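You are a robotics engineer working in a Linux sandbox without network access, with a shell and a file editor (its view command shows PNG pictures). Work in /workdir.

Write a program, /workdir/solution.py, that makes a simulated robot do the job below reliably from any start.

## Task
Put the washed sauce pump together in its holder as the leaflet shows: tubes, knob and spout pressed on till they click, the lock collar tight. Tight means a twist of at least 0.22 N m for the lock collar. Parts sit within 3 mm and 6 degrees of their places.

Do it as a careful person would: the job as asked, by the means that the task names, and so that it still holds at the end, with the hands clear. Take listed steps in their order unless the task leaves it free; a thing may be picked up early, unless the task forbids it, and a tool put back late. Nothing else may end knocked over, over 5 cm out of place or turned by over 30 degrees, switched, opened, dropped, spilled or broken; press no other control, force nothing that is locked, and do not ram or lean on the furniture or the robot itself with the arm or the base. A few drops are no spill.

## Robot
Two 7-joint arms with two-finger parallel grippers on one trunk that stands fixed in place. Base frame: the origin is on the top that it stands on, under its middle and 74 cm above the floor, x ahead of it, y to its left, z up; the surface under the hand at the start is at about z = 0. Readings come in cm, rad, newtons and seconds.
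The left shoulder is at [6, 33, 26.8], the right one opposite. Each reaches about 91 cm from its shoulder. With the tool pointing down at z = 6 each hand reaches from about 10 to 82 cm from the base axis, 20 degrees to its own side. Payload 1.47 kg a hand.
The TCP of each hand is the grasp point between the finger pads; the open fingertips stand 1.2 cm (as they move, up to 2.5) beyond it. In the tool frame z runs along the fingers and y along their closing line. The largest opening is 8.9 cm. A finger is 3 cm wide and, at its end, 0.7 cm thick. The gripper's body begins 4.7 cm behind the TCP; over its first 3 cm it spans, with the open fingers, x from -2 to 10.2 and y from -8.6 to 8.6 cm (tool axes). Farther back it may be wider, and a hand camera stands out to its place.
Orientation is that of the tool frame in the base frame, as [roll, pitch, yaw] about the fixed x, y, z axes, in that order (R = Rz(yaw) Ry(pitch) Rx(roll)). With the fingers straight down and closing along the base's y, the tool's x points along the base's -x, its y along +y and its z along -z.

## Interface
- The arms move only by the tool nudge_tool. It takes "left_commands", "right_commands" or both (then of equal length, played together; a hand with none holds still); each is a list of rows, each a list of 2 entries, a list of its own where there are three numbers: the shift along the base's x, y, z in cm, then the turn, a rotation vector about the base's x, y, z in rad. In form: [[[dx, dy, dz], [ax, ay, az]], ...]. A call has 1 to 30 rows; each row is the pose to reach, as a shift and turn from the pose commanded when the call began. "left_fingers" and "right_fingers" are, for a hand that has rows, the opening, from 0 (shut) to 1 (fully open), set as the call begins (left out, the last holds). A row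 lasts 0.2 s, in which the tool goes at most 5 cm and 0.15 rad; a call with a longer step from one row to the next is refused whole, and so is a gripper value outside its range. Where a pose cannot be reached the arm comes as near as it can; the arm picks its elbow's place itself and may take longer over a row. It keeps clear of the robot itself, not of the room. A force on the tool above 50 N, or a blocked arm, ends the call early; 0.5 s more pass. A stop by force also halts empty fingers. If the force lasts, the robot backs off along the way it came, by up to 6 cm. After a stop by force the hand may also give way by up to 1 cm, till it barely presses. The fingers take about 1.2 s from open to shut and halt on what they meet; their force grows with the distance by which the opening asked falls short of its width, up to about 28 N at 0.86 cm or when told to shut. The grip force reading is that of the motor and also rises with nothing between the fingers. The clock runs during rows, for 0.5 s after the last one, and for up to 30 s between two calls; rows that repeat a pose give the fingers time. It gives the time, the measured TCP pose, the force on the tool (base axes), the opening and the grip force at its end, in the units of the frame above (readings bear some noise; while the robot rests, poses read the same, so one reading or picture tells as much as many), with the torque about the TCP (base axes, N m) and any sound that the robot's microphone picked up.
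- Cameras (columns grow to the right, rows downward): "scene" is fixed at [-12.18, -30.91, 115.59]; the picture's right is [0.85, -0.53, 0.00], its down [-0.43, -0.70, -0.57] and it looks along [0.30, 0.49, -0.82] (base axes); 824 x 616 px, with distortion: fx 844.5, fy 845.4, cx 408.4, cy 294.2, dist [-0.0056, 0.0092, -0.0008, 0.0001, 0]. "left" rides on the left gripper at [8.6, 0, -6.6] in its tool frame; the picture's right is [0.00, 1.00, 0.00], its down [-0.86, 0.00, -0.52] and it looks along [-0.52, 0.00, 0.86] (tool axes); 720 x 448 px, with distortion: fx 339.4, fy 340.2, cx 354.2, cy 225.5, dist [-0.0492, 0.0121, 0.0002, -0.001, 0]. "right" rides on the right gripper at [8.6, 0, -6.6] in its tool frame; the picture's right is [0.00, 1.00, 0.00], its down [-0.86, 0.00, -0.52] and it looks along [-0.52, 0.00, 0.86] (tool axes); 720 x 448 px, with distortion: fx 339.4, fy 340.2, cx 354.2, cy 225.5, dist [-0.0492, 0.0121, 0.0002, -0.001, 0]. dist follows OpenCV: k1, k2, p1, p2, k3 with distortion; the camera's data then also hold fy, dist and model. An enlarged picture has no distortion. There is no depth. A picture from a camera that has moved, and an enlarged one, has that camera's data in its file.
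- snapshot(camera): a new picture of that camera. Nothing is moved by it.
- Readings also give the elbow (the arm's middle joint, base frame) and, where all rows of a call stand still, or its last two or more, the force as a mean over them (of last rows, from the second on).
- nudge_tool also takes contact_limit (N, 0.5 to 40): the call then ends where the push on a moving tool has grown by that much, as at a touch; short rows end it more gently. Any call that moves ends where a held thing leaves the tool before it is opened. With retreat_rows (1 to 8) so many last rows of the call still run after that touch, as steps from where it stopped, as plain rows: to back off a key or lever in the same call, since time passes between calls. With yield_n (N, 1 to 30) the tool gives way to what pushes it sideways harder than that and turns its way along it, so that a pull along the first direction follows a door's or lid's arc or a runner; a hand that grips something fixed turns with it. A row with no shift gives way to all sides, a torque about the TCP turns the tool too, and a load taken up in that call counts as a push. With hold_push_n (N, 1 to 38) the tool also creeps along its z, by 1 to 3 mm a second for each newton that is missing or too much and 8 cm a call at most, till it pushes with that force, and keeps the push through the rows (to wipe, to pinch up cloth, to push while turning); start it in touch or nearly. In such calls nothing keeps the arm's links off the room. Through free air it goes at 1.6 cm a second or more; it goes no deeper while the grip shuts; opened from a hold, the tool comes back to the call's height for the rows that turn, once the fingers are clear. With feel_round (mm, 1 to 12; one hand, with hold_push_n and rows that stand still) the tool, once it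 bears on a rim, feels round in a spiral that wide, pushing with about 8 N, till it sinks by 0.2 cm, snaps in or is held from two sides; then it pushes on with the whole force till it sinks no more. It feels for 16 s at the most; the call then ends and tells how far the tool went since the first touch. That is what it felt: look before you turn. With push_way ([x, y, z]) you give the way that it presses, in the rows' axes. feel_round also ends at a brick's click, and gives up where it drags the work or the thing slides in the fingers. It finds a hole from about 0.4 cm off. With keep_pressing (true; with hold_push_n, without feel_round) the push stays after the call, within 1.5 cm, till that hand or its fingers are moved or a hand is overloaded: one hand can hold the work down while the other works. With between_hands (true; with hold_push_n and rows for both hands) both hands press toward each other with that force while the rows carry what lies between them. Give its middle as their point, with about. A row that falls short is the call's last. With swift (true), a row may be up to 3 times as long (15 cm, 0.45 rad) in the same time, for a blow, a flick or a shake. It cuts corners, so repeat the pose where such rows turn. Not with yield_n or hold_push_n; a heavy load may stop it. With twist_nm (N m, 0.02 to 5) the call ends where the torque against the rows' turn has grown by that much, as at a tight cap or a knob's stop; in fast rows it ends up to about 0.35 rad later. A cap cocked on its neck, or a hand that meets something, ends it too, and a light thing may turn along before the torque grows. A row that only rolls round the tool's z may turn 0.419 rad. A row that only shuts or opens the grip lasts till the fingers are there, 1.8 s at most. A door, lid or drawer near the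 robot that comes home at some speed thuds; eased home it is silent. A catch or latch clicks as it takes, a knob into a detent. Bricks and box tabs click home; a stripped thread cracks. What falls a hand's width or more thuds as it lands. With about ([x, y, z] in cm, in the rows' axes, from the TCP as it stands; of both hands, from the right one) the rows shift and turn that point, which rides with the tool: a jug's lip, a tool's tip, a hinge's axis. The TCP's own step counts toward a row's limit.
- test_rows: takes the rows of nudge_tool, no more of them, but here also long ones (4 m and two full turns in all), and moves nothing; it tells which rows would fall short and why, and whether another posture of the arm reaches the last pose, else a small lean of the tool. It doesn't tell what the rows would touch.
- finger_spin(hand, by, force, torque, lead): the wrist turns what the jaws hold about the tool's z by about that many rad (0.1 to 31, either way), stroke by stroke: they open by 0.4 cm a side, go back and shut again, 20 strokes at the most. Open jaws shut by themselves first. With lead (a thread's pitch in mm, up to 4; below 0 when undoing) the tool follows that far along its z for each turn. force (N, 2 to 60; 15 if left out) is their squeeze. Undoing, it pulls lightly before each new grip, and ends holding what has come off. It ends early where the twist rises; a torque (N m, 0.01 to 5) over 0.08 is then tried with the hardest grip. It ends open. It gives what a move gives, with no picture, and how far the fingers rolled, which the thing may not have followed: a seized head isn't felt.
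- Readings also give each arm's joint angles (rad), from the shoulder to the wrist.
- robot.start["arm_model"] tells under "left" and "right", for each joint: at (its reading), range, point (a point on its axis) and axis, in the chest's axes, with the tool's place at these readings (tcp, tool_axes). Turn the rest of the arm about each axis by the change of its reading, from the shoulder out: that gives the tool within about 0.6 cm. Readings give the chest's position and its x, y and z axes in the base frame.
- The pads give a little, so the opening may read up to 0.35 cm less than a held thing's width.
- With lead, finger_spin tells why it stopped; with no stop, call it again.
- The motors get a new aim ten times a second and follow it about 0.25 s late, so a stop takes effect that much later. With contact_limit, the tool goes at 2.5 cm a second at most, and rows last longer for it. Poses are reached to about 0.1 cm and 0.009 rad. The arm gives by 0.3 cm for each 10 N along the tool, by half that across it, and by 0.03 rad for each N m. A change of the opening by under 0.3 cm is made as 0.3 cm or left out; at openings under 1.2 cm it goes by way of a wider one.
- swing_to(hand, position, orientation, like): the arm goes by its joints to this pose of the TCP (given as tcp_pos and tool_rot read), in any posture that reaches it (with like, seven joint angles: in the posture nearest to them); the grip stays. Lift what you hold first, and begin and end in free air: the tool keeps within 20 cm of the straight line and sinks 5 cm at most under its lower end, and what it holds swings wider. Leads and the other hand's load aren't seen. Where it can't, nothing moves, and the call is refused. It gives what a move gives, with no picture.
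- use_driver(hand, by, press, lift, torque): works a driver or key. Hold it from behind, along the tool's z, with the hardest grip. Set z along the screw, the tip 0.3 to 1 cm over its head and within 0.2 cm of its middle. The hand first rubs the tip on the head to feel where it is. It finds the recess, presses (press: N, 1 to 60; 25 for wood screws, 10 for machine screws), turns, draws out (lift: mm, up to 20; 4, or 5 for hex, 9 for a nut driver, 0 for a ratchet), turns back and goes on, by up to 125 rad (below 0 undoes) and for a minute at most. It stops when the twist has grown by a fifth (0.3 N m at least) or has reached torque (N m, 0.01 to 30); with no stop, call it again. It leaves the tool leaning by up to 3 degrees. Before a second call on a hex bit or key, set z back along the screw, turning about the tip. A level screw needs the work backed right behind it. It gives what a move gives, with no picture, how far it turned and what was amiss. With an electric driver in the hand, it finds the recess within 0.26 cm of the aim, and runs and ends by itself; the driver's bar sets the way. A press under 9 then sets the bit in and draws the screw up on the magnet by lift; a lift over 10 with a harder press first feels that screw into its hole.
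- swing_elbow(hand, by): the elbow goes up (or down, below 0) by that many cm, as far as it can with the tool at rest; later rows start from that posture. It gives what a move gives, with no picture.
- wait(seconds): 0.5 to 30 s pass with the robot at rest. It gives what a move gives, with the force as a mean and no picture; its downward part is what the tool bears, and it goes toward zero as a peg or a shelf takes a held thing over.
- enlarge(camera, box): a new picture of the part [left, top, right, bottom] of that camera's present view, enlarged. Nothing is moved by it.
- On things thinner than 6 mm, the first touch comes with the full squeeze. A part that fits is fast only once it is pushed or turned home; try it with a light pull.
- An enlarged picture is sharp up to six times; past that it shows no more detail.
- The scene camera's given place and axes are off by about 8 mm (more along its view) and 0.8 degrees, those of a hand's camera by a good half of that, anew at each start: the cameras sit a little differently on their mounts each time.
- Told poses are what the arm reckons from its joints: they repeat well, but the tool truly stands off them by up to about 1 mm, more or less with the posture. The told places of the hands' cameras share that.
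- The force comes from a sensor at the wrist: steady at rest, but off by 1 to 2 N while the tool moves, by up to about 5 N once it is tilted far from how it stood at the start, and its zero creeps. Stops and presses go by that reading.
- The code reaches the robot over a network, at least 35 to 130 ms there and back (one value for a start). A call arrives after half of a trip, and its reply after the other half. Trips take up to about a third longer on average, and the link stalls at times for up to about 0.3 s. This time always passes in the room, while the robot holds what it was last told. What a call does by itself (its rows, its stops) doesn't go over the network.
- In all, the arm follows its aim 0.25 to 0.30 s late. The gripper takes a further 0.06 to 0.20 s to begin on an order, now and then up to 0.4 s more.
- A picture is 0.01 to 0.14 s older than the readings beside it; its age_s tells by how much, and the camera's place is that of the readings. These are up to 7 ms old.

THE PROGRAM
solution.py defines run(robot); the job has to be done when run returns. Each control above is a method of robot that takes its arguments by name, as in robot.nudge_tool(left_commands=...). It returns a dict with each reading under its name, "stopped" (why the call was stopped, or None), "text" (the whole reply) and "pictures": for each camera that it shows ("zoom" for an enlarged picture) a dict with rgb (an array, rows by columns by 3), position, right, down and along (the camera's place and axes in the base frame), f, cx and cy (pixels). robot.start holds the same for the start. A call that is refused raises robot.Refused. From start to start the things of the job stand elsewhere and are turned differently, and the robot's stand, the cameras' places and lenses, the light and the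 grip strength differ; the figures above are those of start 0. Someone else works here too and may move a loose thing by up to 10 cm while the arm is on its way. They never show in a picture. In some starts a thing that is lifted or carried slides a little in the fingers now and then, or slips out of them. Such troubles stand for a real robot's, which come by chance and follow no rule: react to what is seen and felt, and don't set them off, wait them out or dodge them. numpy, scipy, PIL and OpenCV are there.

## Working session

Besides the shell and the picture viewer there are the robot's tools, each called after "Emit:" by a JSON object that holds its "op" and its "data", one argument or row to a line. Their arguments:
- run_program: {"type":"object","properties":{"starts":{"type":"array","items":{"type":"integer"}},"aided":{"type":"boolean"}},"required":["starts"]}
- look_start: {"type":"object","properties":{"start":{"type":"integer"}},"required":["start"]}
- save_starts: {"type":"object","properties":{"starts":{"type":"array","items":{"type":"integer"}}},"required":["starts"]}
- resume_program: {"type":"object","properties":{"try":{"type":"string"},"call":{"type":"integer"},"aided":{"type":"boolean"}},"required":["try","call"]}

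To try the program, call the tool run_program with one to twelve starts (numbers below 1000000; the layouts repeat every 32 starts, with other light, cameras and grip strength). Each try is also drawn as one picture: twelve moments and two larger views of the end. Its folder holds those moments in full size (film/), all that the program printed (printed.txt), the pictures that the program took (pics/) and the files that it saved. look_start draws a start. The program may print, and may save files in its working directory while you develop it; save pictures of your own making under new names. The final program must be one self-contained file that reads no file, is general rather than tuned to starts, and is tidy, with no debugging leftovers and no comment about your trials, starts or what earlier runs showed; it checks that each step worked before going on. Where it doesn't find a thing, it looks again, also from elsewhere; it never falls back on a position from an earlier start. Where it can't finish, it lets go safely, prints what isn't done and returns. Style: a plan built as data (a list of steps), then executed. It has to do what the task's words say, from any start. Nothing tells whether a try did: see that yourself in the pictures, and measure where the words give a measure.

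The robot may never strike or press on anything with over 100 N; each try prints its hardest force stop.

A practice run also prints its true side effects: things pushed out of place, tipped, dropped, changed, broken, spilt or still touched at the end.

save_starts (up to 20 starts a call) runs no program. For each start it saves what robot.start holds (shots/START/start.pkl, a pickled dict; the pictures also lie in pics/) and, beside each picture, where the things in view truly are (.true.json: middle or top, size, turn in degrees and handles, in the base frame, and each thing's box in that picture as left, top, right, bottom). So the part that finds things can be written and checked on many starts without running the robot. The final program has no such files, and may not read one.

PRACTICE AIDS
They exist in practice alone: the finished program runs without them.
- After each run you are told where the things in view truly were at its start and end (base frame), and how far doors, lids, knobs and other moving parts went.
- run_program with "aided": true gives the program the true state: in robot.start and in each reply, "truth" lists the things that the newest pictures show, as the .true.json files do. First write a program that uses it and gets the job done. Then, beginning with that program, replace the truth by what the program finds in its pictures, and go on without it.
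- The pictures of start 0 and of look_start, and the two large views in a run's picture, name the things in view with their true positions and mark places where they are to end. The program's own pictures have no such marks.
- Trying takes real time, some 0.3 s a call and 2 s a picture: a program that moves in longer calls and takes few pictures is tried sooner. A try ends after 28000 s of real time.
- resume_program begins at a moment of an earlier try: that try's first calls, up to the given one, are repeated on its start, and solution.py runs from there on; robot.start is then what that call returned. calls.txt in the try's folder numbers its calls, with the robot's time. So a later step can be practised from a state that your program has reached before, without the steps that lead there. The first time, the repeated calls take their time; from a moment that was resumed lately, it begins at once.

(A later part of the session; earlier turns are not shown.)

View /workdir/runs/048_start237/film.png

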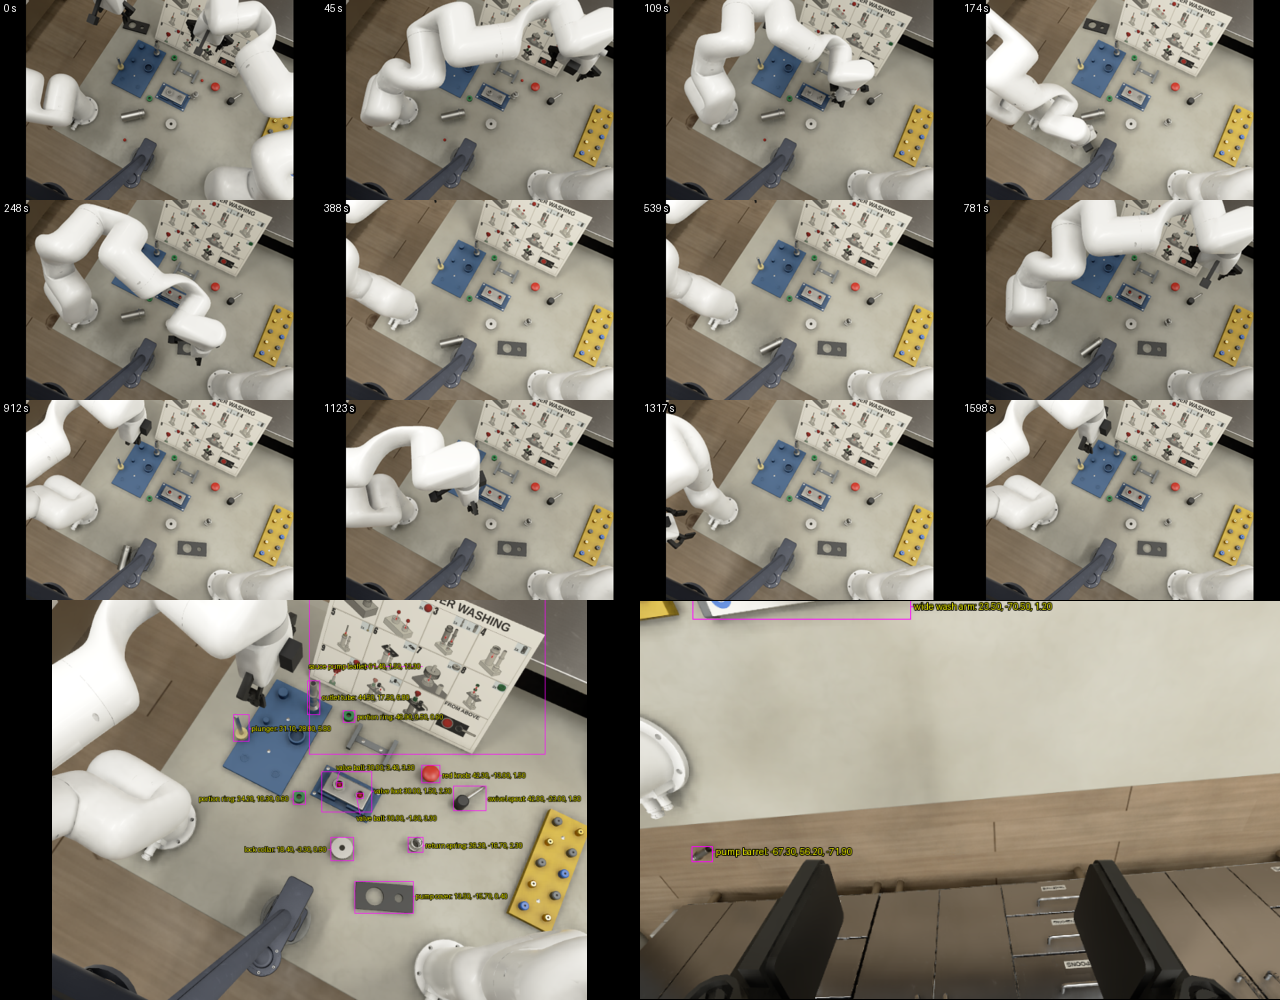

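```bash
cd /workdir; sed -n '/== lay_ready barrel/,$p' runs/048_start237/log.txt | awk '($1>=168 && $1<=180) || ($1>=300 && $1<=314) || ($1>=436 && $1<=447) || ($1>=586 && $1<=596)' | cut -c1-220; cat src/c_arm.py | sed -n 1,424p
```

```text
168 t254 swl 0  p 17.56 6.44 29.99 r -3.138 -0.002 -0.864 F -0.2 -0.3 -0.8 M 0.05 -0.03 0.0 w 5.63  
170 t257 nul 10  p 15.74 10.7 9.26 r -3.142 0.471 -0.864 F -0.3 -0.5 -0.9 M 0.13 0.0 -0.03 w 5.63  
172 enlarge camera=left box=[170, 60, 557, 302]
173 t260 nul 2 limit=4 p 14.46 12.12 5.65 r 3.142 0.47 -0.864 F 0.1 -0.6 -1.0 M 0.14 0.05 -0.02 w 5.63  
174 t262 nul 7 limit=4 p 14.42 12.08 3.08 r 3.142 0.47 -0.864 F 0.3 -0.7 -0.8 M 0.14 0.06 -0.02 w 5.63  
175 t264 nul 1 fingers=0.29 p 14.41 12.1 3.08 r 3.142 0.47 -0.864 F 0.3 -0.6 -0.8 M 0.21 0.11 -0.02 w 3.6  
176 t265 nul 2  p 14.43 12.07 5.62 r -3.14 0.47 -0.864 F -0.4 -0.4 -2.3 M 0.12 0.0 -0.03 w 3.6  
178 t267 nul 26  p 15.14 9.65 11.42 r -2.998 0.377 -0.736 F 0.0 -0.6 -0.9 M 0.12 0.02 -0.02 w 2.64 row 7: the held thing left the tool {'heard': 'thud'}
179 t268 nul 1  p 15.1 9.73 14.42 r -3.0 0.377 -0.738 F 0.1 -0.6 -0.9 M 0.15 0.03 -0.01 w 2.64  
180 t270 nul 5  p 15.12 9.74 29.53 r -3.0 0.375 -0.738 F -0.5 -0.7 -1.4 M 0.18 -0.04 -0.04 w 2.64  
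301 t399 nul 3  p 47.99 31.53 29.96 r -3.138 -0.002 0.787 F -0.1 -0.5 -0.1 M 0.09 -0.03 0.01 w 5.41  
302 swing_to REFUSED it found no way there; nothing moved
303 t402 nul 1 fingers=0.0 p 47.99 31.53 29.96 r -3.138 -0.002 0.787 F -0.1 -0.4 0.0 M 0.08 -0.03 0.01 w 0.0  
305 t403 nul 3  p 47.99 31.53 29.96 r -3.138 -0.002 0.787 F -0.1 -0.3 0.2 M 0.06 -0.03 0.01 w 0.0  
306 t405 swl 0  p 12.69 4.79 29.97 r 3.138 0.002 0.377 F -0.1 -0.6 0.0 M 0.1 -0.02 0.0 w 0.0  
308 t408 nul 10  p 11.98 7.83 8.22 r -3.065 0.456 0.398 F 0.0 -0.4 -0.4 M 0.06 0.01 0.0 w 0.0  
309 t411 nul 11 limit=4 p 12.05 7.79 4.25 r -3.068 0.455 0.398 F -0.4 -0.3 0.3 M 0.05 -0.07 0.01 w 0.0  
310 t416 nul 25 limit=7 p 4.78 9.73 4.23 r -3.068 0.454 0.396 F 0.1 -0.5 -0.1 M 0.1 -0.04 -0.01 w 0.0  
311 t417 nul 1  p 5.25 9.63 4.22 r -3.068 0.454 0.398 F -0.2 -0.5 -0.4 M 0.06 0.0 0.0 w 0.0  
312 t418 nul 2  p 5.24 9.58 8.21 r -3.07 0.454 0.398 F -0.4 -0.4 -0.5 M 0.05 -0.03 0.0 w 0.0  
313 t420 nul 7  p 5.27 9.66 29.49 r -3.07 0.452 0.398 F -0.2 -0.4 -0.1 M 0.07 -0.04 -0.02 w 0.0  
314 t422 nul 1 fingers=1.0 p 5.27 9.62 29.53 r -3.068 0.454 0.398 F -0.3 -0.4 0.0 M 0.06 -0.04 -0.01 w 8.88  
436 t554 nul 1 fingers=0.0 p 48.05 31.56 30.03 r 3.138 -0.003 0.786 F 0.1 -0.5 -0.3 M 0.09 0.01 0.01 w 0.0  
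438 t555 nul 3  p 48.05 31.56 30.03 r 3.138 -0.003 0.786 F 0.1 -0.6 -0.4 M 0.1 0.0 0.01 w 0.0  
439 t557 swl 0  p 10.28 4.4 30.02 r 3.137 -0.002 -0.12 F 0.3 -0.2 0.1 M 0.04 0.02 0.01 w 0.0  
441 t560 nul 10  p 9.3 11.38 8.34 r -3.134 0.47 -0.119 F -0.2 -0.4 -0.2 M 0.08 -0.02 -0.03 w 0.0  
442 t563 nul 10 limit=4 p 9.28 11.33 4.33 r -3.133 0.471 -0.119 F -0.3 -0.3 0.0 M 0.06 -0.05 0.0 w 0.0  
443 t568 nul 25 limit=7 p 1.75 11.36 4.3 r -3.135 0.469 -0.119 F -0.1 -0.7 0.0 M 0.11 -0.03 -0.04 w 0.0  
444 t569 nul 1  p 2.26 11.35 4.3 r -3.135 0.469 -0.119 F 0.1 -0.5 -0.4 M 0.08 0.02 -0.02 w 0.0  
445 t570 nul 2  p 2.27 11.36 8.38 r -3.136 0.468 -0.119 F 0.0 -0.5 -0.4 M 0.08 0.03 -0.01 w 0.0  
446 t572 nul 7  p 2.24 11.34 29.53 r -3.134 0.468 -0.119 F 0.0 -0.2 -0.4 M 0.04 0.0 -0.01 w 0.0  
447 t574 nul 1 fingers=1.0 p 2.3 11.36 29.52 r -3.134 0.47 -0.119 F -0.1 -0.2 -0.1 M 0.04 -0.03 0.0 w 8.88  
587 t736 nul 3  p 33.07 19.48 29.97 r -3.14 0.003 1.574 F 0.0 -0.2 -0.2 M 0.04 -0.03 0.02 w 0.0  
588 t738 swl 0  p 11.08 4.46 29.99 r 3.14 0.002 0.974 F -0.2 -0.2 -0.3 M 0.04 -0.05 0.01 w 0.0  
590 t741 nul 10  p 9.91 10.68 8.99 r -2.92 -0.012 0.971 F -0.4 0.0 0.1 M 0.02 -0.07 0.01 w 0.0  
591 t744 nul 11 limit=4 p 9.93 10.67 5.01 r -2.921 -0.012 0.971 F -0.5 -0.2 -0.6 M 0.06 -0.08 0.0 w 0.0  
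592 t749 nul 25 limit=7 p 2.43 10.59 4.98 r -2.924 -0.012 0.969 F -0.3 -0.3 -0.2 M 0.06 -0.06 -0.01 w 0.0  
593 t750 nul 1  p 2.94 10.62 4.99 r -2.922 -0.011 0.97 F -0.3 -0.1 -0.8 M 0.03 -0.04 0.01 w 0.0  
594 t751 nul 2  p 2.95 10.62 9.07 r -2.924 -0.011 0.97 F -0.2 -0.1 -0.7 M 0.03 -0.04 0.01 w 0.0  
595 t753 nul 6  p 2.97 10.65 29.44 r -2.923 -0.012 0.972 F -0.1 -0.1 -0.4 M 0.01 -0.02 0.0 w 0.0  
596 t755 nul 1 fingers=1.0 p 2.97 10.64 29.47 r -2.924 -0.012 0.97 F 0.0 -0.2 -0.6 M 0.03 -0.01 0.0 w 8.88  


# ---------------------------------------------------------------- the arms

WIDEST = 8.9
GATE = 30.0         # the height at which the hand swings by its joints
PACES = (3.5, 1.7)  # how far the hand goes in a row when it is empty, and when it carries a part that could roll away
STIFFNESS = 17.0    # N for each cm that the hand is told to go into what it presses on
GIVE = 0.015        # cm that the hand gives way for each N that pushes it sideways
BERTH = 1.5         # the extra room that the arms leave between each other
REACH = (16, 68)    # the hand works well from so near to so far from its shoulder
OUT_OF_REACH = "out of reach"
# Where the left hand goes to be out of the way (the right one opposite), and either arm's posture from there on.
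PARKING, PARKED = np.array([12.0, 66.0, 38.0]), np.array([-2.6, 0, 1.1, 1.7, 0, 1.44, -1.4])
# Balls round the links of the left arm stretched upward: link, x, y, z from the shoulder, radius.
LINK_BALLS = np.array([
    (0, 0, 0, -27, 6.3), (0, 0, 0, -21, 5), (0, 0, 0, -16, 4.8), (1, 0, 0, -10, 4.8), (1, 0, 0, -5, 4.8),
    (1, 0, 0, 0, 5), (2, 0, -8.5, 0, 5), (2, 0, -8.5, 6, 4.4), (2, 0, -5, 12, 4.6), (2, 0, 0, 16, 5),
    (3, 1, 0, 22, 5), (3, 5.2, 0, 29.3, 5), (4, 5.2, 8, 29.3, 4.8), (4, 1, 7, 35, 4.4), (4, -2.5, 0, 41, 4.4),
    (5, -2.5, 0, 47, 4.2), (5, -2.5, 4.5, 53, 3.5), (5, -2.5, 7, 58, 3), (5, -2.5, 6.5, 63.5, 3.8),
    (6, -2.5, 0, 63.5, 4.2), (6, -10.1, 0, 64, 4.2), (6, -10.1, 0, 70, 4)])
# Balls round the gripper: x, y, z in the tool frame, radius.
HAND_BALLS = np.array([(0, 0, -14, 4.2), (0, -2, -8.5, 3.4), (0, 2, -8.5, 3.4), (8.8, 0, -8.5, 2.6),
                       (6, 0, -12, 1.8), (-4.5, 0, -10, 2), (0, -5.5, -5.5, 2), (0, 5.5, -5.5, 2),
                       (0, -2, -1, 1.7), (0, 2, -1, 1.7)])
# Balls round the pole between the arms and its head.
POLE_BALLS = np.r_[np.linspace((0, 0, 10, 3), (-12.7, 0, 51, 3), 12), np.linspace((-13, 0, 54, 4), (-17, 0, 70, 4), 5),
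                   [(-12, 0, 80, 9)]]
HAND_BODY = (Block((-2.2, -5.1, -8), (2.8, 5.1, -4.7)), Block((-3.8, -5.1, -18), (3.8, 5.1, -8)),
             Block((-5.8, -1.9, -12.2), (-3.3, 1.9, -8.1)), Block((3, -1.5, -13.8), (10, 1.5, -10)),
             Block((6.9, -2.3, -10.5), (10.8, 2.3, -5.8)))


def tip(width):
    """How far the fingertips stand beyond the TCP at this opening."""
    return np.sqrt(5.5 ** 2 - (width / 2 - 0.9) ** 2) - 3.0


def finger_blocks(width):
    """The fingers' plates and ribs at an opening, and the knuckles and links behind them."""
    y, z = width / 2, tip(width)
    near = [(1.6, y + 0.7, z - 4.3, z), (0.8, y + 1.4, z - 4.3, z - 1.1)]
    far = [(1.5, y + 2.1, z - 5.8, z - 4.3), (1.4, 5.3 + 0.39 * width, -8, -3.4)]
    return [[Block((-x, side * y, back), (x, side * out, front)) for x, out, back, front in group for side in (-1, 1)]
            for group in (near, far)]


def finger_shape(width):
    """The name of the fingers' shape at an opening."""
    name = f"fingers {width}"
    if name not in SHAPES:
        SHAPES[name] = Shape(*sum(finger_blocks(width), []))
    return name


class Hand:
    """Points of the gripper at an opening, and of what it holds, in the tool frame."""

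    def __init__(self, width, load=np.zeros((0, 3))):
        near, far = finger_blocks(width)
        self.fingers = np.concatenate([block.skin(0.45)[:, 0] for block in near])
        self.body = np.concatenate([block.skin(1.4)[:, 0] for block in (*far, *HAND_BODY)])
        self.bulk = np.concatenate([self.body, load] + [block.skin(1.4)[:, 0] for block in near])

    def clears(self, relief, tools, margin):
        """For each tool pose, whether the gripper can come straight down to it with this margin."""
        fits = relief.gap(apply(tools, self.fingers), margin) > 0.14
        fits[fits] = relief.gap(apply(tools[fits], self.body), margin + 0.6) > 0.4 + margin / 2
        return fits


class Arm:
    """One arm: its kinematics, its readings and its moves."""

    def __init__(self, rig, side):
        self.rig, self.side = rig, side
        model, chest = rig.readings["arm_model"][side], np.array(rig.readings["chest position"])
        self.at, (self.lowest, self.highest) = np.array(model["at"]), np.array(model["range"]).T
        self.pivots, self.axes = np.array(model["point"]) + chest, unit(model["axis"])
        self.crosses = np.cross(np.eye(3), self.axes[:, None])
        self.tcp = pose(model["tcp"] + chest, Rotation.from_matrix(np.transpose(model["tool_axes"])).as_matrix())
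        self.shoulder = self.pivots[0]
        self.sign = np.sign(self.shoulder[1])
        link = LINK_BALLS[:, 0].astype(int)
        stretched = inverse(self.frames(np.zeros((1, 7)))[0, link])
        centres = apply(stretched, (self.shoulder + LINK_BALLS[:, 1:4] * [1, self.sign, 1])[:, None])[:, 0]
        self.centres = np.r_[centres, apply(self.tcp, HAND_BALLS[:, :3])]
        self.link, self.radii = np.r_[link, [8] * len(HAND_BALLS)], np.r_[LINK_BALLS[:, 4], HAND_BALLS[:, 3]]
        self.pairs = np.nonzero(self.link[:, None] + 3 <= self.link)
        self.mount, self.mount_error = inverse(self.tool) @ camera_pose(rig.first_pictures[side]), np.eye(4)
        self.calibrated = self.parked = False
        self.aim = self.tool        # the pose last commanded
        self.load = None            # the thing held, with its pose in the tool frame
        self.load_width = 0.0
        self.tare()

    # -- readings

    def read(self, name):
        return np.array(self.rig.readings[f"{self.side}_{name}"])

    @property
    def tool(self):
        return pose(self.read("tcp_pos"), Rotation.from_euler("xyz", self.read("tool_rot")).as_matrix())

    @property
    def joints(self):
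        return self.read("joint angles")

    @property
    def width(self):
        return float(self.read("grip_width"))

    def tare(self):
        """Takes the present force and torque as those with nothing touched."""
        self.free_force, self.free_torque = self.read("force"), self.read("wrist_torque")

    @property
    def force(self):
        return self.read("force") - self.free_force

    @property
    def torque(self):
        return self.read("wrist_torque") - self.free_torque

    @property
    def held(self):
        """The thing in the hand, with its pose in the base frame."""
        return Thing(self.load.kind, self.tool @ self.load.T)

    @property
    def load_gone(self):
        return self.load is not None and self.width < self.load_width - 0.35

    @property
    def pace(self):
        return PACES[self.load is not None]

    @property
    def hand(self):
        return Hand(self.width, self.load.points(1.0)) if self.load else Hand(self.width)

    def outward(self, points):
        """The level vectors from the arm's base to points."""
        return (points - self.shoulder) * [1, 1, 0]

    def distance(self, points):
        return np.linalg.norm(self.outward(points), axis=-1)

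    # -- kinematics

    def frames(self, q):
        """For postures (n, 7), how the base and each link have moved from the model's posture."""
        angle = (q - self.at)[..., None, None]
        R = np.eye(3) + np.sin(angle) * self.crosses + (1 - np.cos(angle)) * (self.crosses @ self.crosses)
        moves = pose(self.pivots - (R @ self.pivots[..., None])[..., 0], R)
        frames = np.tile(np.eye(4), (len(q), 8, 1, 1))
        for j in range(7):
            frames[:, j + 1] = frames[:, j] @ moves[:, j]
        return frames

    def solve(self, goals, q, rounds):
        """Postures near q for tool poses, and by how much they miss them."""
        for _ in range(rounds):
            frames = self.frames(q)
            tool, R = frames[:, 7] @ self.tcp, frames[:, :7, :3, :3]
            axes = (R @ self.axes[..., None])[..., 0]
            pivots = (R @ self.pivots[..., None])[..., 0] + frames[:, :7, :3, 3]
            error = np.c_[(goals[..., :3, 3] - tool[:, :3, 3]) / 30, turn_between(tool, goals)]
            J = np.concatenate([np.cross(axes, tool[:, None, :3, 3] - pivots) / 30, axes], 2)
            change = (J @ np.linalg.solve(np.swapaxes(J, 1, 2) @ J + 5e-4 * np.eye(6), error[..., None]))[..., 0]
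            change /= np.maximum(1, np.abs(change).max(1, keepdims=True) / 0.6)
            q = np.clip(q + change, self.lowest + 0.06, self.highest - 0.06)
        return q, np.linalg.norm(error, axis=1)

    def balls(self, q):
        frames = self.frames(q)[:, np.minimum(self.link, 7)]
        return (frames[..., :3, :3] @ self.centres[..., None])[..., 0] + frames[..., :3, 3]

    def room(self, q, relief):
        """For postures, the least distance of the arm from itself, the rest of the robot and the things."""
        balls, (i, j) = self.balls(q), self.pairs
        own = np.linalg.norm(balls[:, i] - balls[:, j], axis=2) - self.radii[i] - self.radii[j]
        others, radii = self.rig.balls_beside(self)
        beside = np.linalg.norm(balls[:, 6:, None] - others, axis=3) - self.radii[6:, None] - radii
        links = (self.link > 1) & (self.link < 8)
        above = balls[:, links, 2] - self.radii[links] - relief.top(balls[:, links], 6.0)
        return np.minimum.reduce([own.min(1), beside.min((1, 2)), above.min(1)])

    def polar(self, tools):
        """Tool poses as distance from the shoulder, azimuth, height, roll and a vector of tilt."""
        out, tilt = tools[:, :3, 3] - self.shoulder, tipping(-UP, tools[:, :3, 2])
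        around = azimuth(out)
        roll = wrap(azimuth((rotation(-tilt) @ tools[:, :3, :1])[..., 0]) - around)
        return np.c_[np.hypot(out[:, 0], out[:, 1]), around, tools[:, 2, 3], roll,
                     (spin(-around) @ tilt[..., None])[..., 0]]

    def from_polar(self, k):
        places = self.shoulder * [1, 1, 0] + np.c_[k[:, 0] * np.cos(k[:, 1]), k[:, 0] * np.sin(k[:, 1]), k[:, 2]]
        return pose(places, spin(k[:, 1]) @ rotation(k[:, 4:]) @ downward(k[:, 3]))

    def present_polar(self):
        """The commanded pose in polar form, with the roll counted as the wrist is wound."""
        k, wound = self.polar(self.aim[None])[0], self.sign * self.joints[6]
        k[3] = wound + wrap(k[3] - wound)
        return k

    def gates(self, k):
        """For polar poses, the like ones high over the table, and the plain postures there."""
        hang = max(0, self.load.points(1.0)[:, 2].max() - 2.5) if self.load else 0
        gates = np.clip(k, [29, -3, GATE + hang, -2.7, 0, 0, 0], [42, 3, GATE + hang, 2.7, 0, 0, 0])
        seeds = [0, -0.5, 0, 2.2, 0, 1.35, 0] + self.sign * gates[:, [1, 0, 0, 0, 0, 0, 3]] * [-1, 0, 0, 0, 0, 0, 1]
        return gates, self.solve(self.from_polar(gates), seeds, 4)[0]

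    def approaches(self, goals, relief):
        """For tool poses, what it costs to reach them from their gates, and the postures in which that ends."""
        ends = self.polar(goals)
        gates, q = self.gates(ends)
        for part in (0.2, 0.4, 0.6, 0.8, 0.9):
            q = self.solve(self.from_polar(gates + part * (ends - gates)), q, 2)[0]
        q, miss = self.solve(goals, q, 5)
        room, slack = self.room(q, relief), np.minimum(q - self.lowest, self.highest - q)
        cost = 0.6 * (4 - room).clip(0) + 4 * (0.35 - slack).clip(0).sum(1) + 3 * (0.4 - q[:, 5]).clip(0)
        return np.where((miss < 5e-3) & (room > 0.8) & (q[:, 5] > 0.15) & (slack[:, 6] > 0.09), cost, np.inf), q

    def follow(self, path, relief):
        """The posture in which the arm would end a path of tool poses, or None if it cannot follow."""
        passed = [self.joints]
        for goal in path:
            q, miss = self.solve(goal[None], passed[-1][None], 4)
            if miss[0] > 0.08 or np.abs(q[0] - passed[-1]).max() > 0.7:
                return None
            passed.append(q[0])
        room = self.room(np.array(passed), relief)
        return passed[-1] if room.min() > min(0.5, room[0] - 0.5) else None

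    # -- paths

    def line(self, start, *ends):
        """Tool poses a row apart along straight lines."""
        path = []
        for end in ends:
            shift, turn = end[:3, 3] - start[:3, 3], turn_between(start, end)
            parts = steps(0, 1, 1 / max(np.linalg.norm(shift) / self.pace, np.linalg.norm(turn) / 0.13, 1))[1:, None]
            path.extend(pose(start[:3, 3] + parts * shift, rotation(parts * turn) @ start[:3, :3]))
            start = end
        return path

    def crossing(self, end, relief, floor):
        """A path to a polar pose: up, round the shoulder over everything and no lower than floor, and down."""
        start = self.present_polar()
        change = end - start
        rows = max(np.linalg.norm([change[0], change[1] * max(start[0], end[0]), change[2]]) / self.pace,
                   (np.hypot(change[1] + change[3], np.linalg.norm(change[4:]))
                    + abs(change[1]) * max(np.linalg.norm(start[4:]), np.linalg.norm(end[4:]))) / 0.13, 1)
        arc = self.from_polar(start + steps(0, 1, 1 / rows)[:, None] * change)
        goal, points = arc[-1].copy(), apply(arc, self.hand.bulk)
        needed = arc[:, 2, 3] + np.maximum(2 - relief.gap(points, 2.6), floor - points[..., 2].min(1))
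        rising, falling = np.maximum.accumulate(needed), np.maximum.accumulate(needed[::-1])[::-1]
        apart = np.abs(np.arange(len(arc))[:, None] - np.arange(len(arc))).clip(1) - 1
        arc[:, 2, 3] = np.maximum(arc[:, 2, 3], (np.minimum(rising, falling) - 0.57 * self.pace * apart).max(1))
        return self.line(self.aim, *arc, goal)

    # -- moves

    def rows(self, path):
        """Tool poses as shifts and turns from the commanded pose, with turns counted on beyond half a circle."""
        path = np.array(path)
        turns = turn_between(self.aim, path)
        beyond = np.cumsum(np.linalg.norm(np.diff(turns, axis=0, prepend=0), axis=1) > np.pi) % 2 == 1
        turns[beyond] -= 2 * np.pi * unit(turns[beyond])
        return np.stack([path[:, :3, 3] - self.aim[:3, 3], turns], 1).tolist()

    def can_run(self, path):
        path = path[::-1][::1 + (len(path) - 1) // 30][::-1]
        try:
            reply = self.rig.robot.test_rows(**{f"{self.side}_commands": self.rows(path)})
        except self.rig.robot.Refused:
            return False
        return "every row is in reach" in reply["text"]

    def run(self, path, width=None, **options):
        """Plays tool poses as rows; gives the reason if they were stopped."""
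        if width is not None:
            options[f"{self.side}_fingers"] = float(np.clip(width / WIDEST, 0, 1))
        for first in range(0, len(path), 30):
            part = path[first:first + 30]
            reply = self.rig.call("nudge_tool", **{f"{self.side}_commands": self.rows(part)}, **options)
            stopped = reply["stopped"] or (any(OUT_OF_REACH in name for name in reply) and OUT_OF_REACH)
            self.aim = self.tool if stopped else part[-1]
            self.check_load()
            if stopped:
                return stopped
        return None

    def move(self, *ends, **options):
        return self.run(self.line(self.aim, *ends), **options)

    def travel(self, path):
        """Plays a path through free air."""
        stopped = self.run(path)
        if stopped:
            raise Trouble(f"the {self.side} arm was stopped: {stopped}")

    def check_load(self):
        if self.load_gone:
            raise Trouble(f"the {self.load.kind} left the fingers")

    def fingers(self, width):
        self.run([self.aim], width)

    def settle(self, goal):
        """Takes out most of what the tool stands aside of a pose."""
        error = (goal - self.tool)[:3, 3]
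        if np.linalg.norm(error[:2]) > 0.08:
            self.move(shifted(self.aim, 0.55 * error))

    def sink(self, goal, stride, limit):
        """Goes to a pose in short rows, up to a touch; gives the reason if it was stopped."""
        return self.run(list(pose(steps(self.aim[:3, 3], goal[:3, 3], stride)[1:], goal[:3, :3])), contact_limit=limit)

    def push(self, limit, depth, stride):
        """Presses straight down bit by bit, giving way to sideways forces, up to a force or a depth or a snap."""
        hold = self.tool[:3, 3]
        for _ in range(int((limit / STIFFNESS + depth) / stride) + 4):
            if self.force[2] > limit or self.tool[2, 3] < hold[2] - depth:
                break
            hold += GIVE * self.force * [1, 1, 0]
            aside = (0.6 * (hold - self.tool[:3, 3]) + GIVE * self.force) * [1, 1, 0]
            if self.run([shifted(self.aim, aside - stride * UP)] * 3) or "snap" in self.rig.heard[-1]:
                break

    def relax(self):
        """Takes the push off without moving what is held."""
        self.move(shifted(self.aim, (self.tool - self.aim)[:3, 3] + 0.03 * UP))

    def rise(self, height):
        """Goes straight up, or up and away from an arm's base that is too near for that."""
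        if height > 0.1 and self.move(shifted(self.aim, height * UP)) == OUT_OF_REACH:
            for arm in self.rig.arms:
                if arm.distance(self.aim[:3, 3]) < REACH[0]:
                    away = 1.5 * unit(arm.outward(self.aim[:3, 3]))
                    self.move(shifted(self.aim, away + UP), shifted(self.aim, away + height * UP))

    def cross(self, end, relief, onward=(), floor=0.0, like=None):
        """Goes to a polar pose if the arm can go on from there, and would end in a posture like the given one."""
        path = self.crossing(end, relief, floor)
        q = self.follow([*path, *onward], relief)
        if q is None or (like is not None and np.abs(q - like).max() > (1.5 if self.load else 0.75)):
            return False
        if not self.can_run([*path, *onward]):
            return False
        self.travel(path)
        return True

    def go(self, goal, relief, then=(), floor=0.0, opening=None):
        """Takes the tool to a pose from which it can go on through the poses `then`; False if it cannot."""
        costs, postures = self.approaches(np.array([goal, *then]), relief)
        if costs.max() == np.inf:
            return False
        if opening is not None and abs(opening - self.width) > 0.2:
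            self.rise(floor + 2.5 - self.aim[2, 3])
            self.fingers(opening)
        end, onward = self.polar(goal[None])[0], self.line(goal, *then)
        return (self.cross(end, relief, onward, floor, postures[-1])
                or (self.swing(end, relief) and self.cross(end, relief, onward, floor)))

    def swing(self, end, relief):
        """Rises and goes by the joints to the gate of a polar pose; False if that is not safe or not possible."""
        (here, _), (_, q) = self.gates(np.array([self.present_polar(), end]))
        if not self.cross(here, relief):
            self.rise(here[2] - self.aim[2, 3])
        tools = self.frames(np.linspace(self.joints, q, 25))[:, 7] @ self.tcp
        if relief.gap(apply(tools, self.hand.bulk), 2.6).min() < 1.5:
            return False
        return self.swing_to(q)

    def swing_to(self, q):
        """Goes by the joints to a posture; False if that is not possible."""
        goal = self.frames(q[None])[0, 7] @ self.tcp
        try:
            reply = self.rig.call("swing_to", hand=self.side, position=goal[:3, 3].tolist(), like=q.tolist(),
                                  orientation=Rotation.from_matrix(goal[:3, :3]).as_euler("xyz").tolist())
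        except Trouble:
            return False
        self.aim = self.tool if reply["stopped"] else goal
        self.check_load()
        return not reply["stopped"]

    def park(self):
        """Takes the hand out to its own side, high enough for wherever a leaflet stands; False if it cannot."""
        leaflets = Relief([Thing("leaflet", pose((50, y, 0))) for y in (-50, -10, 30, 70)])
        if not self.parked and self.go(pose(PARKING * [1, self.sign, 1], downward(0.0)), leaflets, floor=28):
            self.swing_to(PARKED)
            self.parked = True
        return self.parked


class Rig:
    """The robot with its latest readings.  One arm works while the other is parked."""

    def __init__(self, robot):
        self.robot, self.readings = robot, dict(robot.start)
        self.first_pictures, self.heard = robot.start["pictures"], []
        self.left, self.right = self.arms = Arm(self, "left"), Arm(self, "right")
        self.working = self.left

    def other(self, arm):
        return self.right if arm is self.left else self.left

    def call(self, name, **arguments):
        try:
            reply = getattr(self.robot, name)(**arguments)
        except self.robot.Refused as refusal:
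            raise Trouble(f"{name} was refused: {refusal}") from None
        self.readings.update(reply)
        self.heard.append(str(reply.get("heard") or ""))
        return reply

    def balls_beside(self, arm):
        """Centres and radii of balls round the other arm and the pole."""
        other = self.other(arm)
        centres = other.balls(other.joints[None])[0]
        return np.r_[centres, POLE_BALLS[:, :3]], np.r_[other.radii + BERTH, POLE_BALLS[:, 3]]
```

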